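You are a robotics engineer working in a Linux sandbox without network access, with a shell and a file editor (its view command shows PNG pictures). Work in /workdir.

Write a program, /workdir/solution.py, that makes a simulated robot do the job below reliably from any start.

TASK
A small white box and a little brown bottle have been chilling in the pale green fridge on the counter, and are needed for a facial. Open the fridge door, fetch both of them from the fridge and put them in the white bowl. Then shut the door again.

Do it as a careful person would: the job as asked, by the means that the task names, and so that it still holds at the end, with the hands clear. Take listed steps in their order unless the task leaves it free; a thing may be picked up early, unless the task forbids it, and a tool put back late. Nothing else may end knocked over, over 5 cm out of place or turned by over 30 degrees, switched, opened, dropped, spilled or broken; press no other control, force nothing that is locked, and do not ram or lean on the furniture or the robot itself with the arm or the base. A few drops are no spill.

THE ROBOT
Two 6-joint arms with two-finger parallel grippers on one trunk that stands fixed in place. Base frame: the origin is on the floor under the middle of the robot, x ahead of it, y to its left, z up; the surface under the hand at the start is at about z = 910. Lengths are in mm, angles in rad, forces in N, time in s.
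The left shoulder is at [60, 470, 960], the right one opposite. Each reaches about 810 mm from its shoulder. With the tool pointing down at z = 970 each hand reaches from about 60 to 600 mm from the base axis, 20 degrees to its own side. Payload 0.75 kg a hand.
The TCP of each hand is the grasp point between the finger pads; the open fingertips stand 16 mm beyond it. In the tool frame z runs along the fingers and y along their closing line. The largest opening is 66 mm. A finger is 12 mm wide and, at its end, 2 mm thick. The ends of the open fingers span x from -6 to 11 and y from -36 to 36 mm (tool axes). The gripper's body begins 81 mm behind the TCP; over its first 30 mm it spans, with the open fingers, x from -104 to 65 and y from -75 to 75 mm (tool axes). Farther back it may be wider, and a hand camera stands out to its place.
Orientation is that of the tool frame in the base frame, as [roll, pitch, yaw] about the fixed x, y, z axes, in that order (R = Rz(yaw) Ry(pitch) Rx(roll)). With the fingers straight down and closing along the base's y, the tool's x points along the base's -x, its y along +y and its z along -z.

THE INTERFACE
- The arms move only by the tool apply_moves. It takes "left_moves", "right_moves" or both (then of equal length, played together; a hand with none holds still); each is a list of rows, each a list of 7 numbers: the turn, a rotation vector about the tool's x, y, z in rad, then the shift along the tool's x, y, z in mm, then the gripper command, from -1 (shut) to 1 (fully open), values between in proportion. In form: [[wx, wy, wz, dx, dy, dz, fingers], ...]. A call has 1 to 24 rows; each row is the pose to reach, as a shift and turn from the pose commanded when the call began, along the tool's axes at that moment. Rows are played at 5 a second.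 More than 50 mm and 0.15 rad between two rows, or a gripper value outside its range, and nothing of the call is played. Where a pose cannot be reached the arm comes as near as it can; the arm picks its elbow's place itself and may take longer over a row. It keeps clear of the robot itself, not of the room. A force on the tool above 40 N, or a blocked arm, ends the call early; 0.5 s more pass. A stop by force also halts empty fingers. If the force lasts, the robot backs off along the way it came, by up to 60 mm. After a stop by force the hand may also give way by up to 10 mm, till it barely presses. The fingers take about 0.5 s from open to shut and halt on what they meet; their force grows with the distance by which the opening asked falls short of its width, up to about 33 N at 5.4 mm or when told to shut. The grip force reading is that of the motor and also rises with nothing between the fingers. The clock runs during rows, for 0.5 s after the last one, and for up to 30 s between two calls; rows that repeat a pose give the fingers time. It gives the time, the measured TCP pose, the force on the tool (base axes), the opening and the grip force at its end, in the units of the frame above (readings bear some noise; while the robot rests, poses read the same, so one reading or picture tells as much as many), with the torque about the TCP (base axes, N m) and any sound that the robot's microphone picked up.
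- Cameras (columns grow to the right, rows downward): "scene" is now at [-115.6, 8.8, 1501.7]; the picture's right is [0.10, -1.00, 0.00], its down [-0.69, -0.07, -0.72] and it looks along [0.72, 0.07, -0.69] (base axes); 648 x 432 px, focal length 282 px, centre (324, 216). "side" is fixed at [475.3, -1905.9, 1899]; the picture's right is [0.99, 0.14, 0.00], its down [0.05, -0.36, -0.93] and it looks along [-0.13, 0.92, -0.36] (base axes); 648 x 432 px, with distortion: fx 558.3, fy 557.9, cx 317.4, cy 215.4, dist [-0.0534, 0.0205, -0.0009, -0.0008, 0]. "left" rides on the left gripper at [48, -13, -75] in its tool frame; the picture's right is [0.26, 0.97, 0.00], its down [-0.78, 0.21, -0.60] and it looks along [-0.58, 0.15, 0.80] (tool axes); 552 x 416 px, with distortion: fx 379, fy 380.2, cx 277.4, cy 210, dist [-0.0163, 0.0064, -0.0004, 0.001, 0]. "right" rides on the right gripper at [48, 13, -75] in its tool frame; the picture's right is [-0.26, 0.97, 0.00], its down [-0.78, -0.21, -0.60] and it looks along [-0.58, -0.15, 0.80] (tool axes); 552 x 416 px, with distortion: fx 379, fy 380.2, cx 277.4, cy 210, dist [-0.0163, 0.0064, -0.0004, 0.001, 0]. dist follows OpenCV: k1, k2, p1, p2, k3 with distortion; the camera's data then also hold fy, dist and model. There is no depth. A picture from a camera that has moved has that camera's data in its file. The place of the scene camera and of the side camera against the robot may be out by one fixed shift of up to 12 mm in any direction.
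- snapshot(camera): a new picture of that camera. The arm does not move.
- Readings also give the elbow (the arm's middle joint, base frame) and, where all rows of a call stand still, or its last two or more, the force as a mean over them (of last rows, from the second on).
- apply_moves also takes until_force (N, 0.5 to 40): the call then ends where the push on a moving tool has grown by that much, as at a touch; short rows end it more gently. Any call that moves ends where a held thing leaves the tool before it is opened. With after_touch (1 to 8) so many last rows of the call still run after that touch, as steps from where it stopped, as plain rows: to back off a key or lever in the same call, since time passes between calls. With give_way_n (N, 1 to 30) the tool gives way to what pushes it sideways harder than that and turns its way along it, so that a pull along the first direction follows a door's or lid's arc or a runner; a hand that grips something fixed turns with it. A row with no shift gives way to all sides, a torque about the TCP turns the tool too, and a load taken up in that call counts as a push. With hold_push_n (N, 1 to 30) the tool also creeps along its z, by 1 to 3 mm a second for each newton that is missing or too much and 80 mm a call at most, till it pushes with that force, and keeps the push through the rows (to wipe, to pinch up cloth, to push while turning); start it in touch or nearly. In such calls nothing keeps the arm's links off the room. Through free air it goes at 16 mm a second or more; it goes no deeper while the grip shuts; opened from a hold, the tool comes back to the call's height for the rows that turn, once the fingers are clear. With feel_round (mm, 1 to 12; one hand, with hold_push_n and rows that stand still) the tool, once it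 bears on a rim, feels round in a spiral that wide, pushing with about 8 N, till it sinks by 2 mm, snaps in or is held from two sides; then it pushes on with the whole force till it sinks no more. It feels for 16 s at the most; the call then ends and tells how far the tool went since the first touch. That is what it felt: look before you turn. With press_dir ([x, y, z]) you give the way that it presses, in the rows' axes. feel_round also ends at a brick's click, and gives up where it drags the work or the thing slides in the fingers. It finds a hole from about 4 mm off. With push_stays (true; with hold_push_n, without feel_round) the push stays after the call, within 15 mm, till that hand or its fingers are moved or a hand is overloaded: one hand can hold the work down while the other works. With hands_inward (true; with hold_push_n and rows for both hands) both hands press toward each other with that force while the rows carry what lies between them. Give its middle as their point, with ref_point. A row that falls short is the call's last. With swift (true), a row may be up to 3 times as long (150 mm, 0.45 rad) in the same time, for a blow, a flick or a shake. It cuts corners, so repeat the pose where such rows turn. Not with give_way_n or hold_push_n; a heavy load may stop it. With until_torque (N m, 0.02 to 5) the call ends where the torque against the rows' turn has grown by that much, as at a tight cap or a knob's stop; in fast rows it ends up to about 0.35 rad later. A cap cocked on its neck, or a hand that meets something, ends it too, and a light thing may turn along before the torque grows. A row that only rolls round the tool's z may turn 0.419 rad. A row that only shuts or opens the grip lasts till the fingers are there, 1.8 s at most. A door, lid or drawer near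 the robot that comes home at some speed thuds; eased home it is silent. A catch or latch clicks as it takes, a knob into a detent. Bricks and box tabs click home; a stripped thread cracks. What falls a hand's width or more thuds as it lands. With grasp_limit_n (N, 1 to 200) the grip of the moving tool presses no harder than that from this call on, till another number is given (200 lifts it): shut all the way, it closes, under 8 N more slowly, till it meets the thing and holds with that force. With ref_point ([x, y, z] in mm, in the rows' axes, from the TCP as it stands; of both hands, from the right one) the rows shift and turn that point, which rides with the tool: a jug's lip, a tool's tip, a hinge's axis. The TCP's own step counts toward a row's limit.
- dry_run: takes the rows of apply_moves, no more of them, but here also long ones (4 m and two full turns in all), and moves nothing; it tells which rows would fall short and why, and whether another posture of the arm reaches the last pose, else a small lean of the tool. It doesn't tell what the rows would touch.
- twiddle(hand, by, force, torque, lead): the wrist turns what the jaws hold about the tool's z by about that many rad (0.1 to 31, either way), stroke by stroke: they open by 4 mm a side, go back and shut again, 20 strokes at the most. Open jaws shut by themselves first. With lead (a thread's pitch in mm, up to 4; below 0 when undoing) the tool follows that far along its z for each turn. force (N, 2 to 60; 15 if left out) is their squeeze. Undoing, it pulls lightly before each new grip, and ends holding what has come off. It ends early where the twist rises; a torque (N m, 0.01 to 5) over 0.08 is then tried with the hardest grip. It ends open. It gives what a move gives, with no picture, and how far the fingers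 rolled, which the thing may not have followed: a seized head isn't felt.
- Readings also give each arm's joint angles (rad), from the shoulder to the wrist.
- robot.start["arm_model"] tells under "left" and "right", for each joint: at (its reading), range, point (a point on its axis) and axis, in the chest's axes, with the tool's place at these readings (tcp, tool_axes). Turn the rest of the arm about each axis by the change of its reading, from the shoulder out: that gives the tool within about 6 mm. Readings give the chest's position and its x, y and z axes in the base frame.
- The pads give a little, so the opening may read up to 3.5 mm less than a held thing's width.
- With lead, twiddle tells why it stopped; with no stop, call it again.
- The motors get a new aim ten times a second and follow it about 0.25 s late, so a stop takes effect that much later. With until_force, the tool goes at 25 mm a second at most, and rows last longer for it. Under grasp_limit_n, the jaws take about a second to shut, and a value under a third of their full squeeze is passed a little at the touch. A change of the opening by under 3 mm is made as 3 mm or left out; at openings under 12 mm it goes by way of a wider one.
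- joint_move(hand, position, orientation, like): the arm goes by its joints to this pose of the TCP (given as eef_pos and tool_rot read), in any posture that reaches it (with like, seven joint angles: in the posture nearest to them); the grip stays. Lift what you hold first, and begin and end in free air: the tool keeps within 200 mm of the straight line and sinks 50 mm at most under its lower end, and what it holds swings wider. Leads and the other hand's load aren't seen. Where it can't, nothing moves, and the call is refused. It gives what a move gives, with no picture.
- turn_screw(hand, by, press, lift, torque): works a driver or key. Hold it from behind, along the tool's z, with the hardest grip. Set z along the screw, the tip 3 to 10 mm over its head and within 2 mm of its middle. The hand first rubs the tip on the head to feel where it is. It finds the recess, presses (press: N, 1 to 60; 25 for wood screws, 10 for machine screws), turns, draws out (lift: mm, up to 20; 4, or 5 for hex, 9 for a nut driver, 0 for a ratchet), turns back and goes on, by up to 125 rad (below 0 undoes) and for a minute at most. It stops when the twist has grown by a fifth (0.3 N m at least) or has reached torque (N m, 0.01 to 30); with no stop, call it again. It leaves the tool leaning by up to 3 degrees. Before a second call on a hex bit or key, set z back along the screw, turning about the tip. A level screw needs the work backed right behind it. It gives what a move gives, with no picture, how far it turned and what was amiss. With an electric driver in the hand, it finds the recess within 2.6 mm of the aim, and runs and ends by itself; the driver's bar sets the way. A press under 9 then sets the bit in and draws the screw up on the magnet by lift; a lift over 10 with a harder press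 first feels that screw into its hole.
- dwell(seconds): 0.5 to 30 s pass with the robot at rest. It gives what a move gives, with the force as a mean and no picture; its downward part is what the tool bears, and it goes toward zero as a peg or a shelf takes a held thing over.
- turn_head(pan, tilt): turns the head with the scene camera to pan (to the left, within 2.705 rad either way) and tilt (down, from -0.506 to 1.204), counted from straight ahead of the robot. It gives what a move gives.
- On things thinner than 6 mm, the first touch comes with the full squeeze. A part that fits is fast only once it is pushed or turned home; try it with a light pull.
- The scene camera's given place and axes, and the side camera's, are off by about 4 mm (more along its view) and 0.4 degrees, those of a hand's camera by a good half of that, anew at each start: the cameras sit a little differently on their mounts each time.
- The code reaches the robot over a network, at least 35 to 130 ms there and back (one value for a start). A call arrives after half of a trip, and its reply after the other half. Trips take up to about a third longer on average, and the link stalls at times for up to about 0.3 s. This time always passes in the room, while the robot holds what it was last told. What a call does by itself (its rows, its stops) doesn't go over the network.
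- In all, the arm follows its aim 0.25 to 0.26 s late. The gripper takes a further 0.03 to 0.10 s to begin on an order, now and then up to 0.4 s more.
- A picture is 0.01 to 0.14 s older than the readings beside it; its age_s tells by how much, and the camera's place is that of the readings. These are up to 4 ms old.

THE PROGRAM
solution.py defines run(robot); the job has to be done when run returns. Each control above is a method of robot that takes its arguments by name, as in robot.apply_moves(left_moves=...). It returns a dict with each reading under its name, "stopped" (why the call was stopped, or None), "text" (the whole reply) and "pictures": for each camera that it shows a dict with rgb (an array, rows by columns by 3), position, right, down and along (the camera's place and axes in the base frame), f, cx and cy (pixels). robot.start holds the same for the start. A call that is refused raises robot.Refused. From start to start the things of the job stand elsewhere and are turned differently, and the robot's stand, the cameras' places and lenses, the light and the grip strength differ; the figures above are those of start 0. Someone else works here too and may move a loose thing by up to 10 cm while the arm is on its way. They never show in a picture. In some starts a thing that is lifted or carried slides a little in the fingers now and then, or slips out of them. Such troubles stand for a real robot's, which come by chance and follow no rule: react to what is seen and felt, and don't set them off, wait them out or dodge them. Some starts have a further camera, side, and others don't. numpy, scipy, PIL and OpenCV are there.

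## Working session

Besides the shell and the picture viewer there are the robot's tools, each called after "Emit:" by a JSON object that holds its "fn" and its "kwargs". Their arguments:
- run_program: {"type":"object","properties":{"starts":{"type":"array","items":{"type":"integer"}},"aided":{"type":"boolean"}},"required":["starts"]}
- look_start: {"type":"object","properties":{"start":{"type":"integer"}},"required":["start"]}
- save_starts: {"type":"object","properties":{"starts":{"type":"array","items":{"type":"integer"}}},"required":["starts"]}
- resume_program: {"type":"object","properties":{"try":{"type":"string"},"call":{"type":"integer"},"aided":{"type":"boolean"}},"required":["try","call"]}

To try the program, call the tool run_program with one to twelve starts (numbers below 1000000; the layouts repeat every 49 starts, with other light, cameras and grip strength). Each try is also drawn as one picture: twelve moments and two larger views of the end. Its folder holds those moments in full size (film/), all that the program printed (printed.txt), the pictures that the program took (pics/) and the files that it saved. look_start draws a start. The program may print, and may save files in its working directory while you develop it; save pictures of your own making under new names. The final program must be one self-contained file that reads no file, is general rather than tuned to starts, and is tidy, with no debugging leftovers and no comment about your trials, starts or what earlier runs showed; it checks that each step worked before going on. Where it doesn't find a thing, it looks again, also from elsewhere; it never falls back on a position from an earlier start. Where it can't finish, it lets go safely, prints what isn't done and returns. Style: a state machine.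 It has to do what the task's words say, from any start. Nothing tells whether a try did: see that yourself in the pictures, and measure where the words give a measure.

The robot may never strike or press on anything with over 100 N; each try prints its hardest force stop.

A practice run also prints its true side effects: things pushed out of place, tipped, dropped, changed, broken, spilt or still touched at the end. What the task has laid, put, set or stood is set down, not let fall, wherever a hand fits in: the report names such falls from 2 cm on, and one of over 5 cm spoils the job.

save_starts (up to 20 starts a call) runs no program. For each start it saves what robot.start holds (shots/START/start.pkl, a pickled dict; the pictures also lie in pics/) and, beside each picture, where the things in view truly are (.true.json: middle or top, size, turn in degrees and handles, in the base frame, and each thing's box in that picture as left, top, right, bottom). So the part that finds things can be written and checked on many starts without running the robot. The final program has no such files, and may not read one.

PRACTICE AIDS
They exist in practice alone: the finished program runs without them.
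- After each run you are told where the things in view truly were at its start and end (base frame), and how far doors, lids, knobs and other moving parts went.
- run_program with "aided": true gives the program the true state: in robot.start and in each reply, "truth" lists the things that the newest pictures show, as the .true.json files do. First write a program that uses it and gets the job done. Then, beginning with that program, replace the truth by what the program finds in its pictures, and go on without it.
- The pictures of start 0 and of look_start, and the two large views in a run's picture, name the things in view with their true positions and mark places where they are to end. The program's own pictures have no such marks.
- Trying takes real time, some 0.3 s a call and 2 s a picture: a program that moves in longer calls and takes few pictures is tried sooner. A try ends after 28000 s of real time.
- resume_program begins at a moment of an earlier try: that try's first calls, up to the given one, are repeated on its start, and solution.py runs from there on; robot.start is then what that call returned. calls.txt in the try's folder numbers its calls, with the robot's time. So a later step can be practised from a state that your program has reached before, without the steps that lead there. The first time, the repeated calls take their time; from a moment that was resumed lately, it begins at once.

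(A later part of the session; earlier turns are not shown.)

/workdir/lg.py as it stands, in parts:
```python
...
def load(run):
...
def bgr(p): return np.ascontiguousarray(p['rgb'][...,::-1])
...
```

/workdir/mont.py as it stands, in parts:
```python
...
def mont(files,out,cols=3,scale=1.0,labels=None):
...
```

```bash
cd /workdir && ls && cat mk.sh && wc -l src/* && cat src/a_head.py src/b_vision.py
```

```text
cam.py
e1.py
e2.py
e3.py
e4.py
kin.py
lg.py
lib0.py
lib1.py
m.png
m2.png
mk.sh
mont.py
pics
runs
sh.py
shots
solution.py
src
start0
summ.py
t1.py
t10.py
t2.py
t3.py
t4.py
t5.py
t6.py
t7.py
t8.py
t9.py
tv.py
vis.py
cat src/a_head.py src/b_vision.py src/c_arm.py src/d_job.py src/z_dev.py > solution.py
   66 src/a_head.py
  232 src/b_vision.py
  106 src/c_arm.py
  268 src/d_job.py
   44 src/z_dev.py
  716 total
"""Fetch the bottle and the box from the little fridge, stand them in the bowl, shut the door.

The head camera finds things roughly; each hand then finds them again with its own camera,
because a hand truly lies some way from where its motors say it is. Lengths are in mm and
angles in degrees. Models are given in each thing's own frame, with z up from its foot.
"""
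import cv2
import numpy as np
from scipy.ndimage import gaussian_filter1d
from scipy.spatial.transform import Rotation


# ---------------------------------------------------------------- geometry

def vec(*values):
    return np.array(values, float)


def unit(v):
    return v / np.linalg.norm(v)


def flat(v):
    return vec(v[0], v[1], 0)


def turn(axis, degrees):
    return Rotation.from_rotvec(np.asarray(axis, float) * np.radians(degrees)).as_matrix()


def spin(degrees):
    return turn(UP, degrees)


def bearing(v):
    return np.degrees(np.arctan2(v[1], v[0]))


def tool(heading, pitch, roll=0):
    """Tool axes for fingers that point along a heading and down from level by pitch."""
    return spin(heading) @ turn((0, 1, 0), 90 + pitch) @ spin(roll)


def grid(*axes):
    return np.stack(np.meshgrid(*axes, indexing='ij'), -1).reshape(-1, len(axes)).astype(float)


def cuboid(low, high):
    return grid(*zip(low, high))


def rounded(low, high, radius):
    ways = np.array([unit(w) for w in grid(*[(-1, 0, 1)] * 3) if w.any()])
    corners = cuboid(np.add(low, radius), np.subtract(high, radius))
    return (corners[:, None] + radius * ways).reshape(-1, 3)


def lathe(profile, sides=24):
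    a = np.linspace(0, 2 * np.pi, sides, endpoint=False)
    return np.concatenate([np.c_[r * np.cos(a), r * np.sin(a), np.full(sides, z)] for r, z in profile])


UP = vec(0, 0, 1)
LEVEL = np.eye(3)
COUNTER = 910.0

class Pose:
    def __init__(self, pos, rot=LEVEL):
        self.pos, self.rot = np.array(pos, float), rot

    def at(self, points):
        return self.pos + np.asarray(points, float) @ self.rot.T

    def local(self, points):
        return (np.asarray(points, float) - self.pos) @ self.rot

    def moved(self, by):
        return Pose(self.pos + by, self.rot)

    @property
    def yaw(self):
        return bearing(self.rot[:, 0])

    @property
    def lean(self):
        return np.degrees(np.arccos(np.clip(self.rot[2, 2], -1, 1)))


# ---------------------------------------------------------------- what the things look like
# A model is a list of convex parts, each with the colour map in which it stands out.

HINGE = vec(-170, -132, 0)
BAR = vec(-28, 242, 155)
DOOR_SWEEP = 268.5
FRIDGE_FLOOR = 48.0
SHUT_FRIDGE = [('mint', rounded((-170, -135, 15), (140, 135, 310), 10))]
CABINET = [('mint', rounded((-140, -135, 15), (140, 135, 310), 10)),
           ('shade', cuboid((-140, -110, FRIDGE_FLOOR), (-139, 110, 285)))]
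DOOR = [('mint', rounded((0, -3, 15), (26, 267, 310), 10))]
HANDLE = [('steel', lathe([(2, -55), (4, -53), (4.9, -50), (4.9, 50), (4, 53), (2, 55)], 16)),
          ('mint', DOOR[0][1] - BAR)]

BOWL_RADIUS, BOWL_HEIGHT, BOWL_FLOOR = 70.0, 56.0, 7.0
BOWL = [('pale', lathe([(70, 56), (70, 54), (63, 30), (52, 12), (42, 1)], 36))]

ARCH = np.linspace(0, np.pi, 13)
LABEL = np.r_[np.c_[np.full(13, -16), 12.5 * np.cos(ARCH), 70.5 + 12.5 * np.sin(ARCH)], [(-16, -12.5, 36.5), (-16, 12.5, 36.5)]]
BOX = [('blue', LABEL), ('white', cuboid((-16, -17.5, 0), (16, 17.5, 105)))]
BOTTLE = [('amber', lathe([(14.5, 45), (14.5, 49), (13.3, 54), (10.8, 57.7), (8, 59.5)])),
          ('gold', lathe([(8.4, 59.5), (8.4, 74)])),
          ('black', lathe([(5.2, 74.5), (5.2, 90), (3, 93)]))]


def door_pose(fridge, angle):
    return Pose(fridge.at(HINGE), fridge.rot @ spin(angle))


# ---------------------------------------------------------------- vision

class View:
    """A picture with its camera, and colour maps that hardly depend on brightness and colour cast."""

    def __init__(self, picture):
        self.pos = np.array(picture['position'], float)
        u, _, vt = np.linalg.svd(np.array([picture['right'], picture['down'], picture['along']], float))
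        self.axes = u @ vt
        self.focal = vec(picture['f'], picture.get('fy') or picture['f'])
        self.centre = vec(picture['cx'], picture['cy'])
        self.dist = np.zeros(5) if picture.get('dist') is None else np.array(picture['dist'], float)
        rgb = np.asarray(picture['rgb'], np.float32)
        self.hidden = np.zeros(rgb.shape[:2], np.uint8)
        r, g, b = np.moveaxis(np.log(cv2.GaussianBlur(rgb, (0, 0), 0.6) + 12), -1, 0)
        light = (r + g + b) / 3
        bright = light >= np.percentile(light, 60)
        light, cool, red = (m - np.median(m[bright]) for m in (light, b - r, r - g))
        green = -red - 0.25 * cool
        self.light = light
        self.maps = {'mint': np.clip(green, -0.06, 0.1) * 10 + np.clip(cool, -0.3, 0.15) * 2,
                     'shade': np.clip(-light, -0.1, 0.8) * 2.5,
                     'steel': -np.clip(green, -0.1, 0.1) * 7 - np.clip(cool, -0.5, 0.15) * 1.5 + np.clip(-light - 0.15, 0, 0.6),
                     'pale': np.clip(cool, -0.4, 0.3) * 4,
                     'blue': np.clip(cool, 0, 0.6) * 2.2,
                     'amber': np.clip(red, 0, 0.6) * 1.6 + np.clip(-light, 0, 1.2) * 0.4,
                     'gold': np.clip(-cool - 1.6 * red, 0, 0.6) * 2,
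                     'black': np.clip(-light - np.clip(-cool, 0, 2), 0, 1.6) * 1.2,
                     'white': light * 2.5 + np.clip(red, -0.1, 0.06) * 8}

    def project(self, points):
        q = (np.asarray(points, float) - self.pos) @ self.axes.T
        n = q[..., :2] / np.maximum(q[..., 2:], 5)
        r2 = np.minimum((n ** 2).sum(-1, keepdims=True), 2)
        return n * (1 + r2 * (self.dist[0] + r2 * self.dist[1])) * self.focal + self.centre - 0.5

    def ray(self, pixel):
        n = (np.asarray(pixel, float) + 0.5 - self.centre) / self.focal
        n = n / (1 + (n @ n) * (self.dist[0] + (n @ n) * self.dist[1]))
        return unit(np.append(n, 1) @ self.axes)

    def hide(self, points, margin=3):
        hull = cv2.convexHull(np.clip(self.project(points), -5000, 5000).astype(np.int32))
        cv2.fillConvexPoly(self.hidden, hull, 1)
        cv2.polylines(self.hidden, [hull], True, 1, 2 * margin + 1)

    def hide_fingers(self, pos, rot, width):
        sections = ((17, (-6, 8), (0, 3)), (-32, (-29, 31), (0, 22)), (-50, (-25, 25), (0, 28)))
        for side in (-1, 1):
            self.hide(Pose(pos, rot).at([(x, side * (width / 2 + y), z) for z, xs, ys in sections for x in xs for y in ys]))

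    def hide_robot(self):
        """The arms are the only large black things near the work."""
        dark = cv2.morphologyEx((self.maps['black'] > 0.6).astype(np.uint8), cv2.MORPH_OPEN, np.ones((5, 5), np.uint8))
        self.hidden |= cv2.dilate(dark, np.ones((9, 9), np.uint8))


def sample(image, pixels, outside=0):
    uv = np.asarray(pixels, np.float32)
    return cv2.remap(image, uv[..., 0], uv[..., 1], cv2.INTER_LINEAR, borderMode=cv2.BORDER_CONSTANT, borderValue=outside)


def outline(view, part, pose, spacing=3.0):
    """Points of a convex part along its outline in the picture, with the outline's outward normals."""
    uv = view.project(pose.at(part)).astype(np.float32)
    i = cv2.convexHull(uv, returnPoints=False)[:, 0]
    j = np.roll(i, -1)
    edge = uv[j] - uv[i]
    length = np.linalg.norm(edge, axis=1) + 1e-9
    ends = np.r_[0, np.cumsum(length)]
    n = int(np.clip(ends[-1] / spacing, 12, 1000 / spacing))
    along = (np.arange(n) + 0.5) * ends[-1] / n
    k = np.searchsorted(ends, along) - 1
    f = ((along - ends[k]) / length[k])[:, None]
    return part[i[k]] * (1 - f) + part[j[k]] * f, np.c_[edge[k, 1], -edge[k, 0]] / length[k, None]


def search(view, model, spots, turns=(LEVEL,), gap=2.5, spacing=8.0):
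    """The pose among these whose outlines have the most contrast, and that contrast."""
    best, score = None, -np.inf
    maps = {name: np.where(view.hidden > 0, np.nan, cv2.GaussianBlur(view.maps[name], (0, 0), gap / 2)).astype(np.float32)
            for name, _ in model}
    for rot in turns:
        for some in np.array_split(spots, 1 + len(spots) // 800):
            total = 0
            for name, part in model:
                points, normals = outline(view, part, Pose(some.mean(0), rot), spacing)
                uv = view.project(some[:, None] + points @ rot.T)
                step = sample(maps[name], uv - gap * normals, np.nan) - sample(maps[name], uv + gap * normals, np.nan)
                seen = np.isfinite(step)
                total = total + np.where(seen, np.clip(step, -0.4, 0.7), 0).sum(1) / (0.6 * seen.sum(1) + 0.4 * len(points)) / len(model)
            if total.max() > score:
                best, score = Pose(some[total.argmax()], rot), total.max()
    return best, score


def edges(view, model, pose, reach):
    """For points on the model's outlines: normal, nearest edge in the picture, its strength, and whether it is in view."""
    found = []
    offsets = np.arange(-reach - 1.5, reach + 1.6, 0.5)
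    for name, part in model:
        points, normals = outline(view, part, pose)
        uv = view.project(pose.at(points))
        lines = uv[:, None] + offsets[:, None] * normals[:, None]
        covered = sample(view.hidden, lines, 1)
        slope = -5 * gaussian_filter1d(sample(view.maps[name], lines), 1.6, axis=1, order=1, mode='nearest')
        slope[cv2.dilate(covered, np.ones((1, 7), np.uint8)) > 0] = 0
        k = np.clip((slope * np.exp(-0.5 * (offsets / reach) ** 2)).argmax(1), 1, len(offsets) - 2)
        a, b, c = (slope[np.arange(len(k)), k + d] for d in (-1, 0, 1))
        peak = offsets[k] + 0.5 * np.clip(0.5 * (a - c) / np.minimum(a - 2 * b + c, -1e-6), -1, 1)
        seen = covered[:, len(offsets) // 2] == 0
        found.append((points, normals, uv + peak[:, None] * normals, np.clip(b / 0.35, 0, 1) * seen, seen))
    return [np.concatenate(column) for column in zip(*found)]


def fit(view, model, guess, slack, twist, reaches=(9, 6, 4, 3, 2.5)):
    """Pull the model's outlines onto the picture's edges. Gives the pose and the share of the outline that agrees.

    slack (mm) and twist (degrees) tell how far the pose may plausibly be from the guess, along and about x, y and z.
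    """
    spread = np.r_[slack, np.radians(twist)]
    change = np.zeros(6)

    def changed(x):
        return Pose(guess.pos + x[:3], Rotation.from_rotvec(x[3:]).as_matrix() @ guess.rot)

    def misses(x):
        return ((view.project(changed(x).at(points)) - targets) * normals).sum(1)

    for reach in reaches:
        points, normals, targets, strength, seen = edges(view, model, changed(change), reach)
        for _ in range(3):
            miss = misses(change)
            slopes = np.stack([(misses(change + step) - miss) / step.sum() for step in np.diag([0.1] * 3 + [1e-3] * 3)], 1)
            weight = strength / (1 + (miss / max(0.8, reach / 3)) ** 2) / max(1.5, reach / 3) ** 2
            change = change - np.linalg.solve(slopes.T @ (weight[:, None] * slopes) + np.diag(spread ** -2),
                                              slopes.T @ (weight * miss) + change / spread ** 2)
    agrees = (strength > 0.4) & (abs(misses(change)) < 1.5)
    return changed(change), agrees.sum() / max(seen.sum(), 0.5 * len(seen))


def span(half, step):
    return np.arange(-half, half + 0.01, step)


def find_shut_fridge(view):
    spots = grid(np.arange(460, 900, 8), np.arange(-340, 260, 6), [COUNTER])
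    rough, _ = search(view, SHUT_FRIDGE, spots, gap=3)
    near = rough.pos + grid(span(16, 4), span(12, 3), [0])
    rough, score = search(view, SHUT_FRIDGE, near, [spin(a) for a in span(20, 4)])
    return (*fit(view, SHUT_FRIDGE, rough, (12, 12, 1), (0.3, 0.3, 3), (6, 4, 3, 2.5)), score)


def find_bowl(view, around=vec(420, 230, COUNTER), reach=300):
    rough, score = search(view, BOWL, flat(around) + grid(span(reach, 6), span(reach, 6), [COUNTER]), spacing=4)
    return (*fit(view, BOWL, rough, (12, 12, 0.5), (0.1, 0.1, 0.1), (4, 3, 2.5)), score)


def spots_about(view, point, reach, step, depth):
    """Places round a point: close together across the line of sight, farther apart along it."""
    ahead = unit(point - view.pos)
    across = unit(np.cross(UP, ahead))
    return grid(span(depth, 10), span(reach, step), span(reach, step)) @ np.array([ahead, across, np.cross(ahead, across)])


def find_handle(view, guess, reach):
    ahead = unit(flat(guess.pos - view.pos))
    spots = guess.pos + grid(span(24, 8), span(reach, 2), span(25, 5)) @ np.array([ahead, np.cross(UP, ahead), UP])
    rough, score = search(view, HANDLE, spots, [turn(ahead, a) @ guess.rot for a in span(9, 3)], gap=4)
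    return (*fit(view, HANDLE, rough, (10, 10, 10), (3, 3, 3)), score)


def find_near(view, model, guess, reach, twist):
    """Find a small thing in a hand camera's picture, within reach of where it is expected."""
    middle = guess.at(np.concatenate([part for _, part in model]).mean(0))
    step = np.linalg.norm(middle - view.pos) / 75
    spots = guess.pos + spots_about(view, middle, reach, step, 10 * (reach // 15))
    rough, score = search(view, model, spots, [guess.rot], gap=5)
    return (*fit(view, model, rough, (10, 10, 10), twist), score)
```

```bash
cd /workdir && cat src/c_arm.py src/d_job.py src/z_dev.py
```

```text
# ---------------------------------------------------------------- arms

UPPER_ARM, FOREARM, HAND = np.hypot(60, 300), 300.0, 200.0
FULL_STRETCH = 604.0
WIDE = 66.0


class Arm:
    """One arm. Its poses are in its own readings: the head camera's frame plus `shift`."""

    def __init__(self, robot, side):
        self.robot, self.side = robot, side
        self.sign = 1 if side == 'left' else -1
        self.shoulder = vec(60, 470 * self.sign, 960)
        self.read(robot.start)
        self.aim, self.goal, self.goal_rot = self.pos.copy(), self.pos.copy(), self.rot.copy()
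        self.lead = vec(0, 0, 4)
        self.shift = vec(0, 0, 0)
        self.opening = WIDE

    def read(self, reply):
        self.pos = np.array(reply[self.side + '_eef_pos'], float)
        self.rot = Rotation.from_euler('xyz', reply[self.side + '_tool_rot']).as_matrix()
        self.force = np.array(reply[self.side + '_contact_force'], float)
        self.width = reply[self.side + '_grip_width']
        self.text = reply.get('text', '')

    def wrist(self, pos, rot):
        return pos - rot[:, 2] * HAND - self.shoulder

    def stretch(self, pos, rot):
        return np.linalg.norm(self.wrist(pos, rot))

    def joints(self, pos, rot):
        """Joint angles (rad) with the elbow up and the wrist bent the usual way."""
        w = self.wrist(pos, rot)
        bend = np.arccos(np.clip((w @ w - UPPER_ARM ** 2 - FOREARM ** 2) / (2 * UPPER_ARM * FOREARM), -1, 1))
        lean = np.arctan2(np.hypot(w[0], w[1]), w[2]) - np.arctan2(FOREARM * np.sin(bend), UPPER_ARM + FOREARM * np.cos(bend))
        m = (spin(bearing(w)) @ turn((0, 1, 0), np.degrees(lean + bend))).T @ rot
        crank, s = np.arctan2(60, 300), -self.sign
        return vec(s * np.radians(bearing(w)), lean - crank, 0, bend + crank, s * np.arctan2(m[1, 2], m[0, 2]),
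                   np.arccos(np.clip(m[2, 2], -1, 1)), s * np.arctan2(m[2, 1], -m[2, 0]))

    def within_reach(self, pos, rot):
        w = self.wrist(pos, rot)
        return pos - unit(w) * max(0, np.linalg.norm(w) - FULL_STRETCH)

    def follow(self, poses, step=30, opening=None, rest=0, **options):
        """Go through the poses in straight lines. False if the robot stopped on the way."""
        if opening is not None:
            self.opening = opening
        path, pos0, rot0 = [], self.aim, self.goal_rot
        for pos, rot in poses:
            pos = self.within_reach(pos + self.lead, rot)
            swing = Rotation.from_matrix(rot0.T @ rot).as_rotvec()
            n = int(max(np.linalg.norm(pos - pos0) / step, np.linalg.norm(swing) / 0.12)) + 1
            path += [(pos0 + (pos - pos0) * f, rot0 @ Rotation.from_rotvec(swing * f).as_matrix())
                     for f in np.arange(1, n + 1) / n]
            pos0, rot0 = pos, rot
        path += path[-1:] * rest
        self.goal = np.array(poses[-1][0], float)
        while path:
            part, path = path[:24], path[24:]
            axes = self.goal_rot.T
            rows = [[*Rotation.from_matrix(axes @ rot).as_rotvec().tolist(), *(axes @ (pos - self.aim)).tolist(),
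                     float(self.opening / WIDE * 2 - 1)] for pos, rot in part]
            reply = self.robot.apply_moves(**{self.side + '_moves': rows}, **options)
            self.read(reply)
            self.aim, self.goal_rot = part[-1]
            if reply['stopped']:
                self.aim, self.goal, self.goal_rot = self.pos.copy(), self.pos - self.lead, self.rot.copy()
                return False
        return True

    def move(self, pos, rot=None, **options):
        return self.follow([(pos, self.goal_rot if rot is None else rot)], **options)

    def settle(self, tolerance=2.5, tries=2):
        """Aim past the goal by as much as the soft joints fall short of it."""
        for _ in range(tries):
            miss = self.within_reach(self.goal, self.goal_rot) - self.pos
            if np.linalg.norm(miss) < tolerance:
                break
            self.lead = np.clip(self.lead + 0.8 * miss, (-9, -9, -8), (9, 9, 18))
            self.move(self.goal, rest=1)

    def grip(self, opening, **options):
        return self.move(self.goal, opening=opening, rest=1, **options)

    def jump(self, pos, rot):
        """Go to a pose in free air by the joints."""
        self.lead = vec(0, 0, 4)
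        reply = self.robot.joint_move(hand=self.side, position=(pos + self.lead).tolist(), like=self.joints(pos, rot).tolist(),
                                      orientation=Rotation.from_matrix(rot).as_euler('xyz').tolist())
        self.read(reply)
        self.aim, self.goal, self.goal_rot = pos + self.lead, pos.copy(), rot
        if reply['stopped']:
            self.aim, self.goal, self.goal_rot = self.pos.copy(), self.pos - self.lead, self.rot.copy()
        return not reply['stopped']

    def look(self):
        view = View(self.robot.snapshot(camera=self.side)['pictures'][self.side])
        view.hide_fingers(self.pos, self.rot, self.width)
        return view


# ---------------------------------------------------------------- room for the hand

def hand_points(opening):
    """Points on the outside of a hand, in tool axes."""
    half = opening / 2
    fingers = [(x * a, y * (half + b), z) for x in (-1, 1) for y in (-1, 1)
               for a, b, z in ((6, 2, 16), (14, 9, 0), (21, 16, -16), (28, 22, -32), (25, 28, -60))]
    return np.concatenate([fingers, grid((-20, 20), span(75, 15), (-81, -96, -111)), cuboid((40, -30, -88), (65, 30, -68)),
                           cuboid((-104, -22, -90), (-50, 22, -81)), cuboid((-111, -22, -116), (-75, 22, -96)),
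                           lathe([(35, -130), (35, -165), (35, -200)], 8)])


def gap_to_block(points, low, high):
    beyond = np.maximum(np.subtract(low, points), np.subtract(points, high))
    return (np.linalg.norm(np.maximum(beyond, 0), axis=1) + np.minimum(beyond.max(1), 0)).min()


def gap_to_column(points, foot, radius, height):
    beyond = np.c_[np.linalg.norm((points - foot)[:, :2], axis=1) - radius, points[:, 2] - foot[2] - height]
    return (np.linalg.norm(np.maximum(beyond, 0), axis=1) + np.minimum(beyond.max(1), 0)).min()


FRIDGE_BLOCKS = [((-140, 110, 0), (140, 135, 310)), ((-140, -135, 0), (140, -110, 310)), ((-140, -135, 0), (140, 135, FRIDGE_FLOOR)),
                 ((-140, -135, 285), (140, 135, 310)), ((-130, -110, 186), (140, 110, 194)), ((110, -135, 0), (140, 135, 310))]


# ---------------------------------------------------------------- the job

class Item:
    def __init__(self, name, model, radius, height, grip_height, squeeze, opening, widths, twist):
        self.name, self.model, self.radius, self.height = name, model, radius, height
        self.grip_height, self.squeeze, self.opening, self.widths, self.twist = grip_height, squeeze, opening, widths, twist
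        self.pose = None
        self.done = False


DOOR_OPEN = 95.0
GRIP_ON_BAR = vec(0, 0, -15)


class Job:
    def __init__(self, robot):
        self.robot = robot
        self.left, self.right = Arm(robot, 'left'), Arm(robot, 'right')
        self.items = [Item('bottle', BOTTLE, 15, 93, 67, 15, 46, (5, 32), (4, 4, 0.1)),
                      Item('box', BOX, 24, 105, 86, 8, WIDE, (26, 51), (4, 4, 10))]
        self.fridge = self.bowl = None
        self.angle = 0.0

    def overview(self):
        view = View(self.robot.snapshot(camera='scene')['pictures']['scene'])
        view.hide_robot()
        return view

    def park(self, arm):
        arm.move(vec(260, 450 * arm.sign, 1200), tool(0, 75), step=45, opening=WIDE)

    def survey(self):
        self.park(self.left)
        self.park(self.right)
        self.robot.turn_head(pan=0.12, tilt=0.7)
        view = self.overview()
        self.fridge, q, s = find_shut_fridge(view)
        self.bowl, qb, sb = find_bowl(view)
        log('fridge', self.fridge.pos, self.fridge.yaw, q, s, 'bowl', self.bowl.pos, qb, sb)
        self.fridge = Pose(flat(self.fridge.pos) + UP * COUNTER, spin(self.fridge.yaw))
        return 'open_door'

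    def handle(self, angle):
        door = door_pose(self.fridge, angle)
        return Pose(door.at(BAR), door.rot)

    def door_grip(self, arm, angle):
        """The hand's pose on the handle at this angle of the door."""
        pos = self.handle(angle).at(GRIP_ON_BAR) + arm.shift
        if arm is self.left:
            return pos, tool(self.fridge.yaw - 8 + 0.7 * angle, 15)
        shut = self.handle(0).at(GRIP_ON_BAR)
        for heading, pitch in ((20, 20), (25, 15), (30, 12), (35, 8), (40, 5)):
            if arm.stretch(shut, tool(heading, pitch)) < 575:
                break
        return pos, tool(heading + (85 - heading) * angle / DOOR_OPEN, pitch + (38 - pitch) * min(1, angle / 40))

    def take_handle(self, arm):
        pos, rot = self.door_grip(arm, self.angle)
        arm.follow([(pos - rot[:, 2] * 150 + vec(0, 60 * arm.sign, 60), rot), (pos - rot[:, 2] * 115, rot)], step=45, opening=WIDE, rest=1)
        arm.settle()
        for reach, back, opening in ((50, 60, WIDE), (20, 25, 46), (12, 2, 32)):
            handle = self.handle(self.angle)
            seen, q, s = find_handle(arm.look(), handle.moved(arm.shift), reach)
            log('handle', seen.pos - handle.pos, 'q%.2f s%.2f' % (q, s))
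            if q > 0.45:
                arm.shift = seen.pos - handle.pos
            pos, rot = self.door_grip(arm, self.angle)
            arm.move(pos - rot[:, 2] * back, step=20, opening=opening, rest=1)
            arm.settle()
        arm.look()
        arm.grip(0, grasp_limit_n=200)
        return 5 < arm.width < 16

    def leave_handle(self, arm):
        arm.grip(40)
        arm.move(arm.goal - arm.goal_rot[:, 2] * 70, step=25)

    def waist_way(self, arm):
        """The way the hand goes when the waist turns to the left: the arm is a soft spring along it."""
        return unit(np.cross(UP, arm.wrist(arm.pos, arm.rot)))

    def unlatch(self, arm):
        out = -self.handle(self.angle).rot[:, 0]
        start = arm.pos.copy()
        if arm is self.right:
            pos, rot = self.door_grip(arm, self.angle)
            side = self.waist_way(arm)
            for k in range(1, 9):
                arm.move(pos + side * 6.5 * k + out * (4 + 1.2 * k), rot)
                log('   advance', (arm.pos - start) @ out, 'T', -arm.force @ side)
                if (arm.pos - start) @ out > 11:
                    break
            for more, part in ((4, 0.6), (6, 0.3), (8, 0)):
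                pos, rot = self.door_grip(arm, self.angle + more)
                arm.move(pos + side * 6.5 * k * part, rot, step=8)
                log('   advance', (arm.pos - start) @ out, 'T', -arm.force @ side)
                self.overview()
        else:
            for more in (2, 4, 6, 8):
                arm.move(*self.door_grip(arm, self.angle + more), step=5)
                log('   advance', (arm.pos - start) @ out, 'F', -arm.force @ out)
            self.overview()
        self.angle += 8

    def swing(self, arm, angle, step=25):
        while abs(angle - self.angle) > 0.1:
            end = self.angle + np.clip(angle - self.angle, -24, 24)
            if not arm.follow([self.door_grip(arm, a) for a in np.linspace(self.angle, end, 7)[1:]], step=step):
                return False
            self.angle = end
            along = self.handle(end).rot[:, 1]
            arm.shift = arm.shift + 0.7 * along * ((arm.pos - arm.goal) @ along)
        return True

    def open_door(self):
        if self.right.stretch(*self.door_grip(self.right, 0)) > 580:
            self.take_handle(self.left)
            self.unlatch(self.left)
            self.swing(self.left, 28)
            self.leave_handle(self.left)
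            self.park(self.left)
            self.overview()
            self.take_handle(self.right)
        else:
            self.take_handle(self.right)
            self.unlatch(self.right)
        self.swing(self.right, DOOR_OPEN)
        self.right.grip(26)
        return 'pick'

    def room(self, pos, rot, opening, item):
        """How far the left hand at this pose stays from everything but the item."""
        points = Pose(pos, rot).at(hand_points(opening))
        local = self.fridge.local(points)
        gaps = [gap_to_block(local, *block) for block in FRIDGE_BLOCKS]
        gaps += [gap_to_block(door_pose(self.fridge, self.angle).local(points), (0, 0, 0), (26, 267, 310)),
                 points[:, 2].min() - COUNTER, gap_to_column(points, self.bowl.pos, BOWL_RADIUS, BOWL_HEIGHT)]
        gaps += [gap_to_column(points, o.pose.pos, o.radius, o.height) for o in self.items if o is not item and o.pose]
        return min(gaps)

    def plan_grip(self, item):
        arm, pos = self.left, item.pose.at(UP * item.grip_height)

        def merit(angles):
            rot = tool(*angles, 180)
            bend = arm.joints(pos + arm.shift, rot)[5]
            low = item.grip_height + BOWL_FLOOR + (hand_points(0) @ rot.T)[:, 2].min()
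            margins = (self.room(pos, rot, item.opening, item), (600 - arm.stretch(pos + arm.shift, rot)) * 0.6, (bend - 0.3) * 60)
            return min(*margins, 16) + 0.4 * min(low, 22) - 0.05 * abs(angles[0] - item.pose.yaw)

        best = max(grid(np.arange(-50, 21, 5), np.arange(5, 36, 2.5)), key=merit)
        log('plan', item.name, best, merit(best), self.room(pos, tool(*best, 180), item.opening, item), arm.stretch(pos + arm.shift, tool(*best, 180)))
        return best

    def pick(self):
        view = self.overview()
        if not self.items[0].done:
            self.left.jump(vec(280, 280, 1200), tool(-10, 30, 180))
            view = self.overview()
        item = self.item = next(i for i in self.items if not i.done)
        d = self.fridge.pos - (vec(*TR['door']['pivot'][:2], COUNTER) - HINGE)
        for o in self.items:
            if not o.done:
                o.pose = Pose(vec(*TR[o.name]['centre'][:2], COUNTER + FRIDGE_FLOOR) + d)
        arm = self.left
        self.heading, self.pitch = self.plan_grip(item)
        rot = tool(self.heading, self.pitch, 180)
        pos = item.pose.at(UP * item.grip_height) + arm.shift
        arm.follow([(pos - rot[:, 2] * 130 + UP * 30, rot), (pos - rot[:, 2] * 100, rot)], step=45, opening=WIDE, rest=1)
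        arm.settle()
        guess = item.pose.moved(arm.shift)
        for reach, back, opening in ((45, 55, WIDE), (15, 25, item.opening), (10, 0, item.opening)):
            seen, q, s = find_near(arm.look(), item.model, guess, reach, item.twist)
            log('item', seen.pos - item.pose.pos, Rotation.from_matrix(seen.rot).as_rotvec() * 57.3, 'q%.2f s%.2f' % (q, s))
            if q > 0.4:
                guess = seen
            pos = guess.at(UP * item.grip_height)
            arm.move(pos - rot[:, 2] * back, step=20, opening=opening, rest=1)
            arm.settle()
        arm.shift = pos - item.pose.at(UP * item.grip_height)
        arm.look()
        arm.grip(0, grasp_limit_n=item.squeeze)
        arm.look()
        away = -unit(flat(rot[:, 2]))
        arm.follow([(pos + UP * 16 + away * 3, rot), (pos + UP * 20 + away * 55, rot), (pos + UP * 60 + away * 100, rot)], step=15)
        arm.look()
        return 'place'

    def place(self):
        arm, item = self.left, self.item
        self.bowl, q, s = find_bowl(self.overview(), self.bowl.pos, 130)
        heading = bearing(self.bowl.pos - arm.shoulder) + 25
        rot = tool(heading, self.pitch, 180)
        ahead = spin(heading)[:, 0]
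        spot = ahead * (21 if item is self.items[0] else -17) + UP * (BOWL_FLOOR + item.grip_height)
        guess = self.bowl.moved(arm.shift)
        arm.follow([(flat(arm.goal) + UP * (guess.pos + spot + UP * 115)[2], arm.goal_rot), (guess.pos + spot - ahead * 70 + UP * 115, rot)], step=35, rest=1)
        arm.settle()
        for reach, back, up in ((45, 30, 75), (15, 0, 30), (15, 0, -2)):
            seen, q, s = find_near(arm.look(), BOWL, guess, reach, (2, 2, 0.1))
            log('bowl', seen.pos - self.bowl.pos, Rotation.from_matrix(seen.rot).as_rotvec() * 57.3, 'q%.2f s%.2f' % (q, s))
            if q > 0.5:
                guess = Pose(seen.at(UP * 56) - UP * 56)
            arm.move(guess.pos + spot - ahead * back + UP * up, step=15, rest=1)
            arm.settle()
        arm.look()
        self.overview()
        arm.grip(arm.width + 18)
        arm.look()
        arm.move(arm.goal - rot[:, 2] * 45 + UP * 25, step=15)
        arm.move(arm.goal - rot[:, 2] * 25 + UP * 30, opening=WIDE, rest=1)
        arm.look()
        arm.move(arm.goal + UP * 70 - ahead * 30)
        item.pose = Pose(self.bowl.pos + flat(spot) + UP * BOWL_FLOOR)
        item.done = True
        return 'shut_door' if all(i.done for i in self.items) else 'pick'

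    def shut_door(self):
        self.left.move(vec(250, 400, 1220), tool(10, 30, 180), step=45)
        self.overview()
        arm = self.right
        arm.grip(0)
        self.swing(arm, 45)
        self.overview()
        end = next(a for a in range(0, 40) if arm.stretch(*self.door_grip(arm, a)) < 590)
        self.swing(arm, end + 8)
        self.overview()
        self.swing(arm, end, step=4)
        self.overview()
        self.leave_handle(arm)
        self.overview()
        self.park(arm)
        self.overview()
        return None


def run(robot):
    job = Job(robot)
    state = 'survey'
    while state:
        state = getattr(job, state)()

# ---------------------------------------------------------------- DEV ONLY
import pickle, sys
np.set_printoptions(precision=1, suppress=True, linewidth=220)
TR = {}
NAMES = {'skincare fridge door': 'door', 'skincare fridge': 'fridge', 'eye gel box': 'box', 'lavender oil bottle': 'bottle', 'manicure soak bowl': 'bowl'}
def log(*a):
    with open('log.txt', 'a') as f: print(*a, file=f)
def caller():
    f = sys._getframe(2); out = []
    while f is not None and f.f_code.co_name not in ('run', '_run'):
        if f.f_code.co_name not in ('follow', 'move', 'call', '<lambda>', '<listcomp>'): out.append(f.f_code.co_name)
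        f = f.f_back
    return '.'.join(out[::-1][-3:])
class Spy:
    def __init__(s, robot):
        s.robot = robot; s.start = robot.start; s.Refused = robot.Refused; s.n = 0; s.last = robot.start; s.job = None
    def __getattr__(s, name):
        def call(**k):
            r = getattr(s.robot, name)(**k); s.n += 1; tag = caller()
            for x in r.get('truth', []) or []:
                if x['name'] in NAMES: TR[NAMES[x['name']]] = x
            if name == 'snapshot':
                d = dict(r); d['arms'] = {h: (np.array(s.last[h + '_eef_pos']), Rotation.from_euler('xyz', s.last[h + '_tool_rot']).as_matrix(), s.last[h + '_grip_width'], s.last[h + '_joint angles']) for h in ('left', 'right')}
                d['TR'] = dict(TR); d['n'] = s.n
                with open('log.pkl', 'ab') as f: pickle.dump((tag, k['camera'], d), f)
                log(s.n, tag, 'SNAP', k['camera'], *['%s %s %s %s|' % (n, [int(c) for c in x['centre']], x.get('yaw', x.get('now')), x.get('tilt', '') or '') for n, x in TR.items()])
            else:
                s.last = r
                hs = [k['hand']] if 'hand' in k else [h for h in ('left', 'right') if h + '_moves' in k]
                extra = [l[:160] for l in r['text'].split('\n') if not l.startswith(('left', 'right', 'chest', 'head', 'time_s', 'truth', 'stops so', 'stopped in'))]
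                for h in hs:
                    a = getattr(s.job, h); p = np.array(r[h + '_eef_pos'])
                    log(s.n, tag, h[0], 't%.0f' % r['time_s'], 'at', p, 'err', p - a.goal, 'lead', a.lead, 'F', np.array(r[h + '_contact_force']), 'w', r[h + '_grip_width'], 'gf', r[h + '_finger_force'], 'q', np.round(r[h + '_joint angles'], 2).tolist(), ('STOP ' + r['stopped'][:110]) if r['stopped'] else '', *extra)
            return r
        return call
_Job = Job
class Job(_Job):
    def __init__(s, robot):
        robot.job = s
        _Job.__init__(s, robot)
_run = run
def run(robot):
    _run(Spy(robot))
```

```bash
cd /workdir && cat sh.py tv.py; cat t8.py; cat t9.py; cat t10.py; ls runs/014_start0 runs/014_start0/pics | head -80
```

```text
import sys,re
run=sys.argv[1];lo=int(sys.argv[2]) if len(sys.argv)>2 else 0;hi=int(sys.argv[3]) if len(sys.argv)>3 else 9999;full=len(sys.argv)>4
n=0;last={}
for l in open('runs/'+run+'/log.txt'):
    l=l.rstrip();m=re.match(r'(\d+) ',l)
    if m: n=int(m.group(1))
    if 'SNAP' in l:
        a,b=re.match(r'(.*SNAP \w+) ?(.*)',l).groups();out=[]
        for x in b.split('|'):
            x=x.strip()
            if x and last.get(x.split()[0])!=x: out.append(x);last[x.split()[0]]=x
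        l=a+' '+' | '.join(out)
    elif m and not full:
        if 'settle' in l and 'STOP' not in l: continue
        l=re.sub(r' lead \[[^\]]*\]','',l);l=re.sub(r' q \[[^\]]*\]','',l);l=re.sub(r' gf [\d.]+','',l)
    l=re.sub(r'^(\d+) \S*?(\w+) ',r'\1 \2 ',l)
    if lo<=n<=hi: print(re.sub(r' +',' ',l).replace('[ ','[')[:260])
exec(open('src/a_head.py').read()+open('src/b_vision.py').read())
import pickle,glob,json,time,sys
from mont import mont
from lg import load,bgr
np.set_printoptions(precision=1,suppress=True,linewidth=220)
def truth(s):
    T={}
    for f in glob.glob(f'shots/{s}/pics/*.true.json'):
        d=json.load(open(f));d=d if isinstance(d,list) else d.get('things',d)
        for x in d: T[x['name']]=x
    return T
def draw(im,v,model,pose,reach=2.5):
    P,N,T,W,S=edges(v,model,pose,reach);uv=v.project(pose.at(P));r=((uv-T)*N).sum(1)
    for u,w,s,e in zip(uv,W,S,r):
        if s: cv2.circle(im,(int(round(u[0])),int(round(u[1]))),0 if im.shape[1]>600 else 1,(0,170,0) if w>0.4 and abs(e)<1.5 else (0,0,255),-1)
    return im
from tv import *
for s in range(49):
    d=pickle.load(open(f'shots/{s}/start.pkl','rb'));T=truth(s);v=View(d['pictures']['scene']);v.hide_robot();t0=time.time()
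    F=vec(*T['skincare fridge door']['pivot'][:2],910)-HINGE;B=vec(*T['manicure soak bowl']['centre'][:2],910)
    f,q,sc=find_shut_fridge(v);b,qb,sb=find_bowl(v)
    print(s,f.pos-F,round(f.yaw,1),'q%.2f s%.2f'%(q,sc),'| bowl',b.pos-B,'rel',((b.pos-B)-(f.pos-F))[:2],'q%.2f s%.2f'%(qb,sb),round(time.time()-t0,1))
exec(open('solution.py').read())
import pickle
log=print
class R: pass
r=R();r.start=pickle.load(open('shots/0/start.pkl','rb'))
for piv,b in [((450,-182),(364,211)),((450,-282),(345,131)),((450,-82),(385,372)),((500,-232),(376,141)),((500,-182),(378,132)),((500,-132),(384,222)),((500,-82),(412,376)),((550,-132),(404,213)),((550,-82),(479,250))]:
    j=Job(r);j.fridge=Pose(vec(*piv,910)-HINGE);j.bowl=Pose(vec(*b,910));j.angle=95
    j.items[0].pose=Pose(j.fridge.at((-120,45,48)));j.items[1].pose=Pose(j.fridge.at((-120,-20,48)))
    print(piv,round(j.right.stretch(*j.door_grip(j.right,0))));j.plan_grip(j.items[0]);j.items[0].pose=Pose(j.bowl.at((20,0,7)));j.plan_grip(j.items[1])
from tv import *
ims=[];lab=[]
for s in (0,15,8,46):
    k=0
    for t,c,r in load(f'runs/014_start{s}'):
        if 'take_handle' in t and c=='right':
            v=View(r['pictures'][c]);p,R,w,q=r['arms'][c];v.hide_fingers(p,R,w);D=r['TR']['door']
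            h=Pose(vec(*D['handles'][0]),spin(D['now']))
            if k==0: g=h
            seen,qq,sc=find_handle(v,g,50 if k==0 else 20);g=seen if k==0 else g;k+=1
            print(s,k,seen.pos-h.pos,'tool',R.T@(seen.pos-p),Rotation.from_matrix(seen.rot@h.rot.T).as_rotvec()*57.3,round(qq,2),round(sc,2))
            ims.append(draw(bgr(r['pictures'][c]),v,HANDLE,seen));lab.append(f'{s} {k}')
mont(ims,'m.png',4,0.8,lab)
runs/014_start0:
calls.txt
film
film.png
log.pkl
log.txt
pics
printed.txt
solution.py

runs/014_start0/pics:
000_left.json
000_left.png
000_right.json
000_right.png
000_scene.json
000_scene.png
000_side.json
000_side.png
004_scene.json
004_scene.png
007_right.json
007_right.png
010_right.json
010_right.png
014_right.json
014_right.png
019_right.json
019_right.png
030_scene.json
030_scene.png
032_scene.json
032_scene.png
034_scene.json
034_scene.png
041_scene.json
041_scene.png
043_scene.json
043_scene.png
046_left.json
046_left.png
051_left.json
051_left.png
056_left.json
056_left.png
060_left.json
060_left.png
063_left.json
063_left.png
065_left.json
065_left.png
066_scene.json
066_scene.png
069_left.json
069_left.png
074_left.json
074_left.png
078_left.json
078_left.png
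083_left.json
083_left.png
084_scene.json
084_scene.png
086_left.json
086_left.png
089_left.json
089_left.png
092_scene.json
092_scene.png
096_left.json
096_left.png
101_left.json
101_left.png
106_left.json
106_left.png
110_left.json
110_left.png
113_left.json
113_left.png
115_left.json
```

View /workdir/runs/014_start8/film.png

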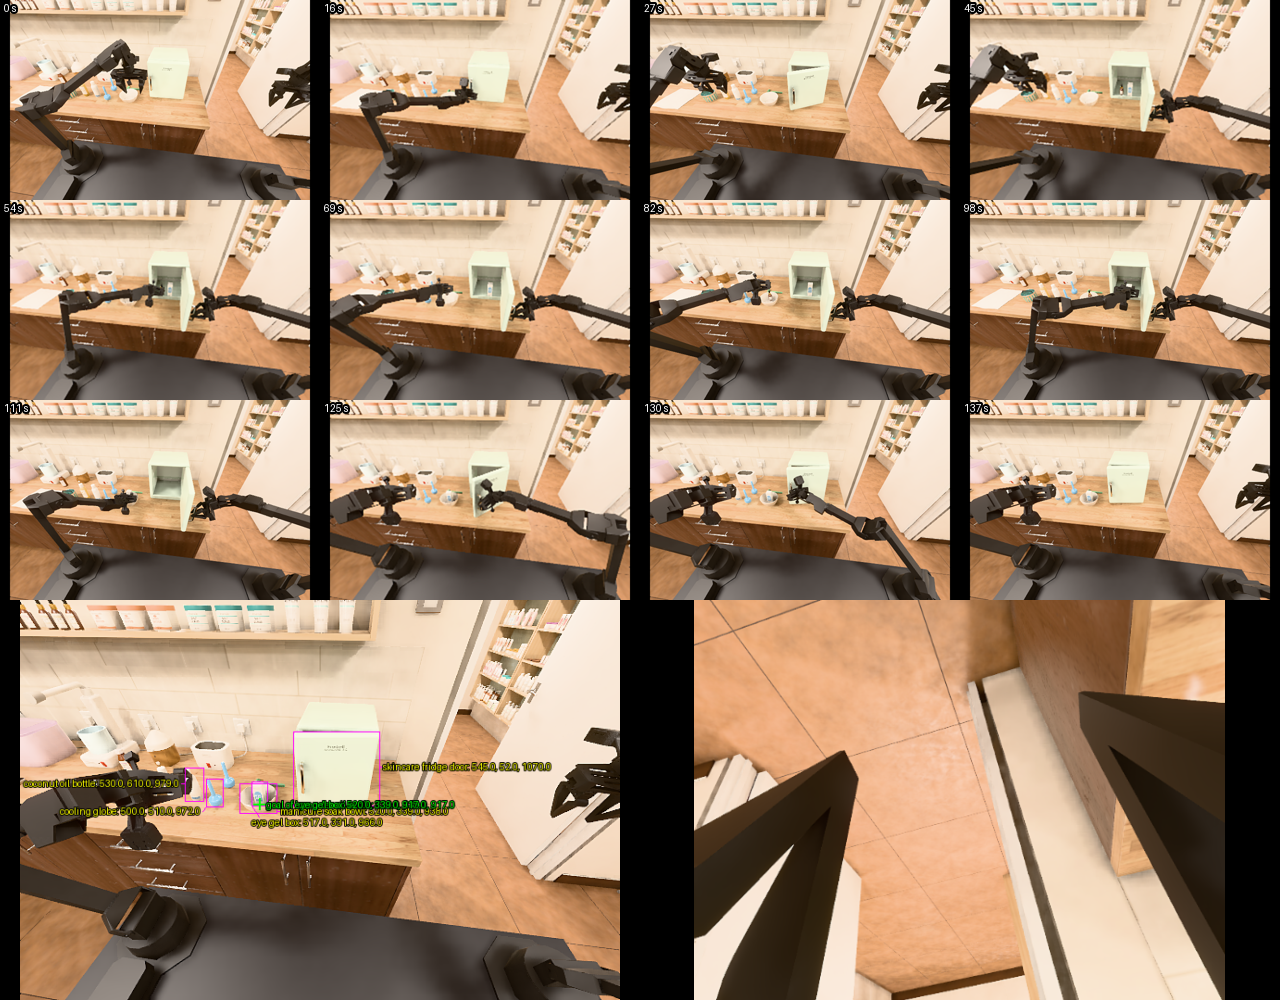

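```bash
cd /workdir && cat lg.py mont.py; python3 - <<'E'
from tv import *
for s in (8,):
    L=load(f'runs/014_start{s}')
    ims=[];lab=[]
    for t,c,r in L:
        if c=='left' and ('pick' in t or 'place' in t):
            ims.append(bgr(r['pictures'][c]));lab.append(f"{r['n']} {t}")
    print(len(ims))
    mont(ims[:12],'m.png',4,0.75,lab[:12]);mont(ims[12:],'m2.png',4,0.75,lab[12:])
E
```

```text
import pickle,cv2,numpy as np,glob,sys
from mont import mont
def load(run):
    out=[]
    with open(run+'/log.pkl','rb') as f:
        while 1:
            try: x=pickle.load(f)
            except EOFError: break
            if isinstance(x,list): return x
            out.append(x)
    return out
def pic(run,tag,cam=None):
    for t,c,r in load(run):
        if t==tag and (cam is None or c==cam): return r['pictures'][c],r
    return None,None
def bgr(p): return np.ascontiguousarray(p['rgb'][...,::-1])
def sheet(runs,tags,out='m.png',scale=0.6,cols=None,crop=None):
    ims=[];lab=[]
    for t in tags:
        for r in runs:
            p,_=pic(r,*t.split(':'))
            im=bgr(p) if p else np.zeros((416,552,3),np.uint8)
            if crop: im=im[crop[1]:crop[3],crop[0]:crop[2]]
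            ims.append(im);lab.append(r.split('_')[-1]+' '+t)
    mont(ims,out,cols or len(runs),scale,lab)
def toolpose(v,h):
    s=1 if h=='left' else -1
    M=np.array([[0.2547*s,0.967,0],[-0.7758,0.2043*s,-0.5970],[-0.5773,0.1521*s,0.8022]])
    R=v.R.T@M
    return v.pos-R@np.array([48.4,-12.8*s,-75.3]),R
import sys,cv2,numpy as np
def mont(files,out,cols=3,scale=1.0,labels=None):
    ims=[]
    for i,f in enumerate(files):
        im=cv2.imread(f) if isinstance(f,str) else f
        im=cv2.resize(im,None,fx=scale,fy=scale,interpolation=cv2.INTER_AREA if scale<1 else cv2.INTER_CUBIC)
        l=labels[i] if labels else (f[-40:] if isinstance(f,str) else str(i))
        cv2.putText(im,l,(3,14),0,0.45,(0,0,255),1)
        ims.append(im)
    h=max(i.shape[0] for i in ims);w=max(i.shape[1] for i in ims)
    rows=(len(ims)+cols-1)//cols
    M=np.zeros((rows*h,cols*w,3),np.uint8)
    for k,im in enumerate(ims):
        r,c=divmod(k,cols);M[r*h:r*h+im.shape[0],c*w:c*w+im.shape[1]]=im
    cv2.imwrite(out,M)
if __name__=='__main__':
    mont(sys.argv[4:],sys.argv[1],int(sys.argv[2]),float(sys.argv[3]))
24
```

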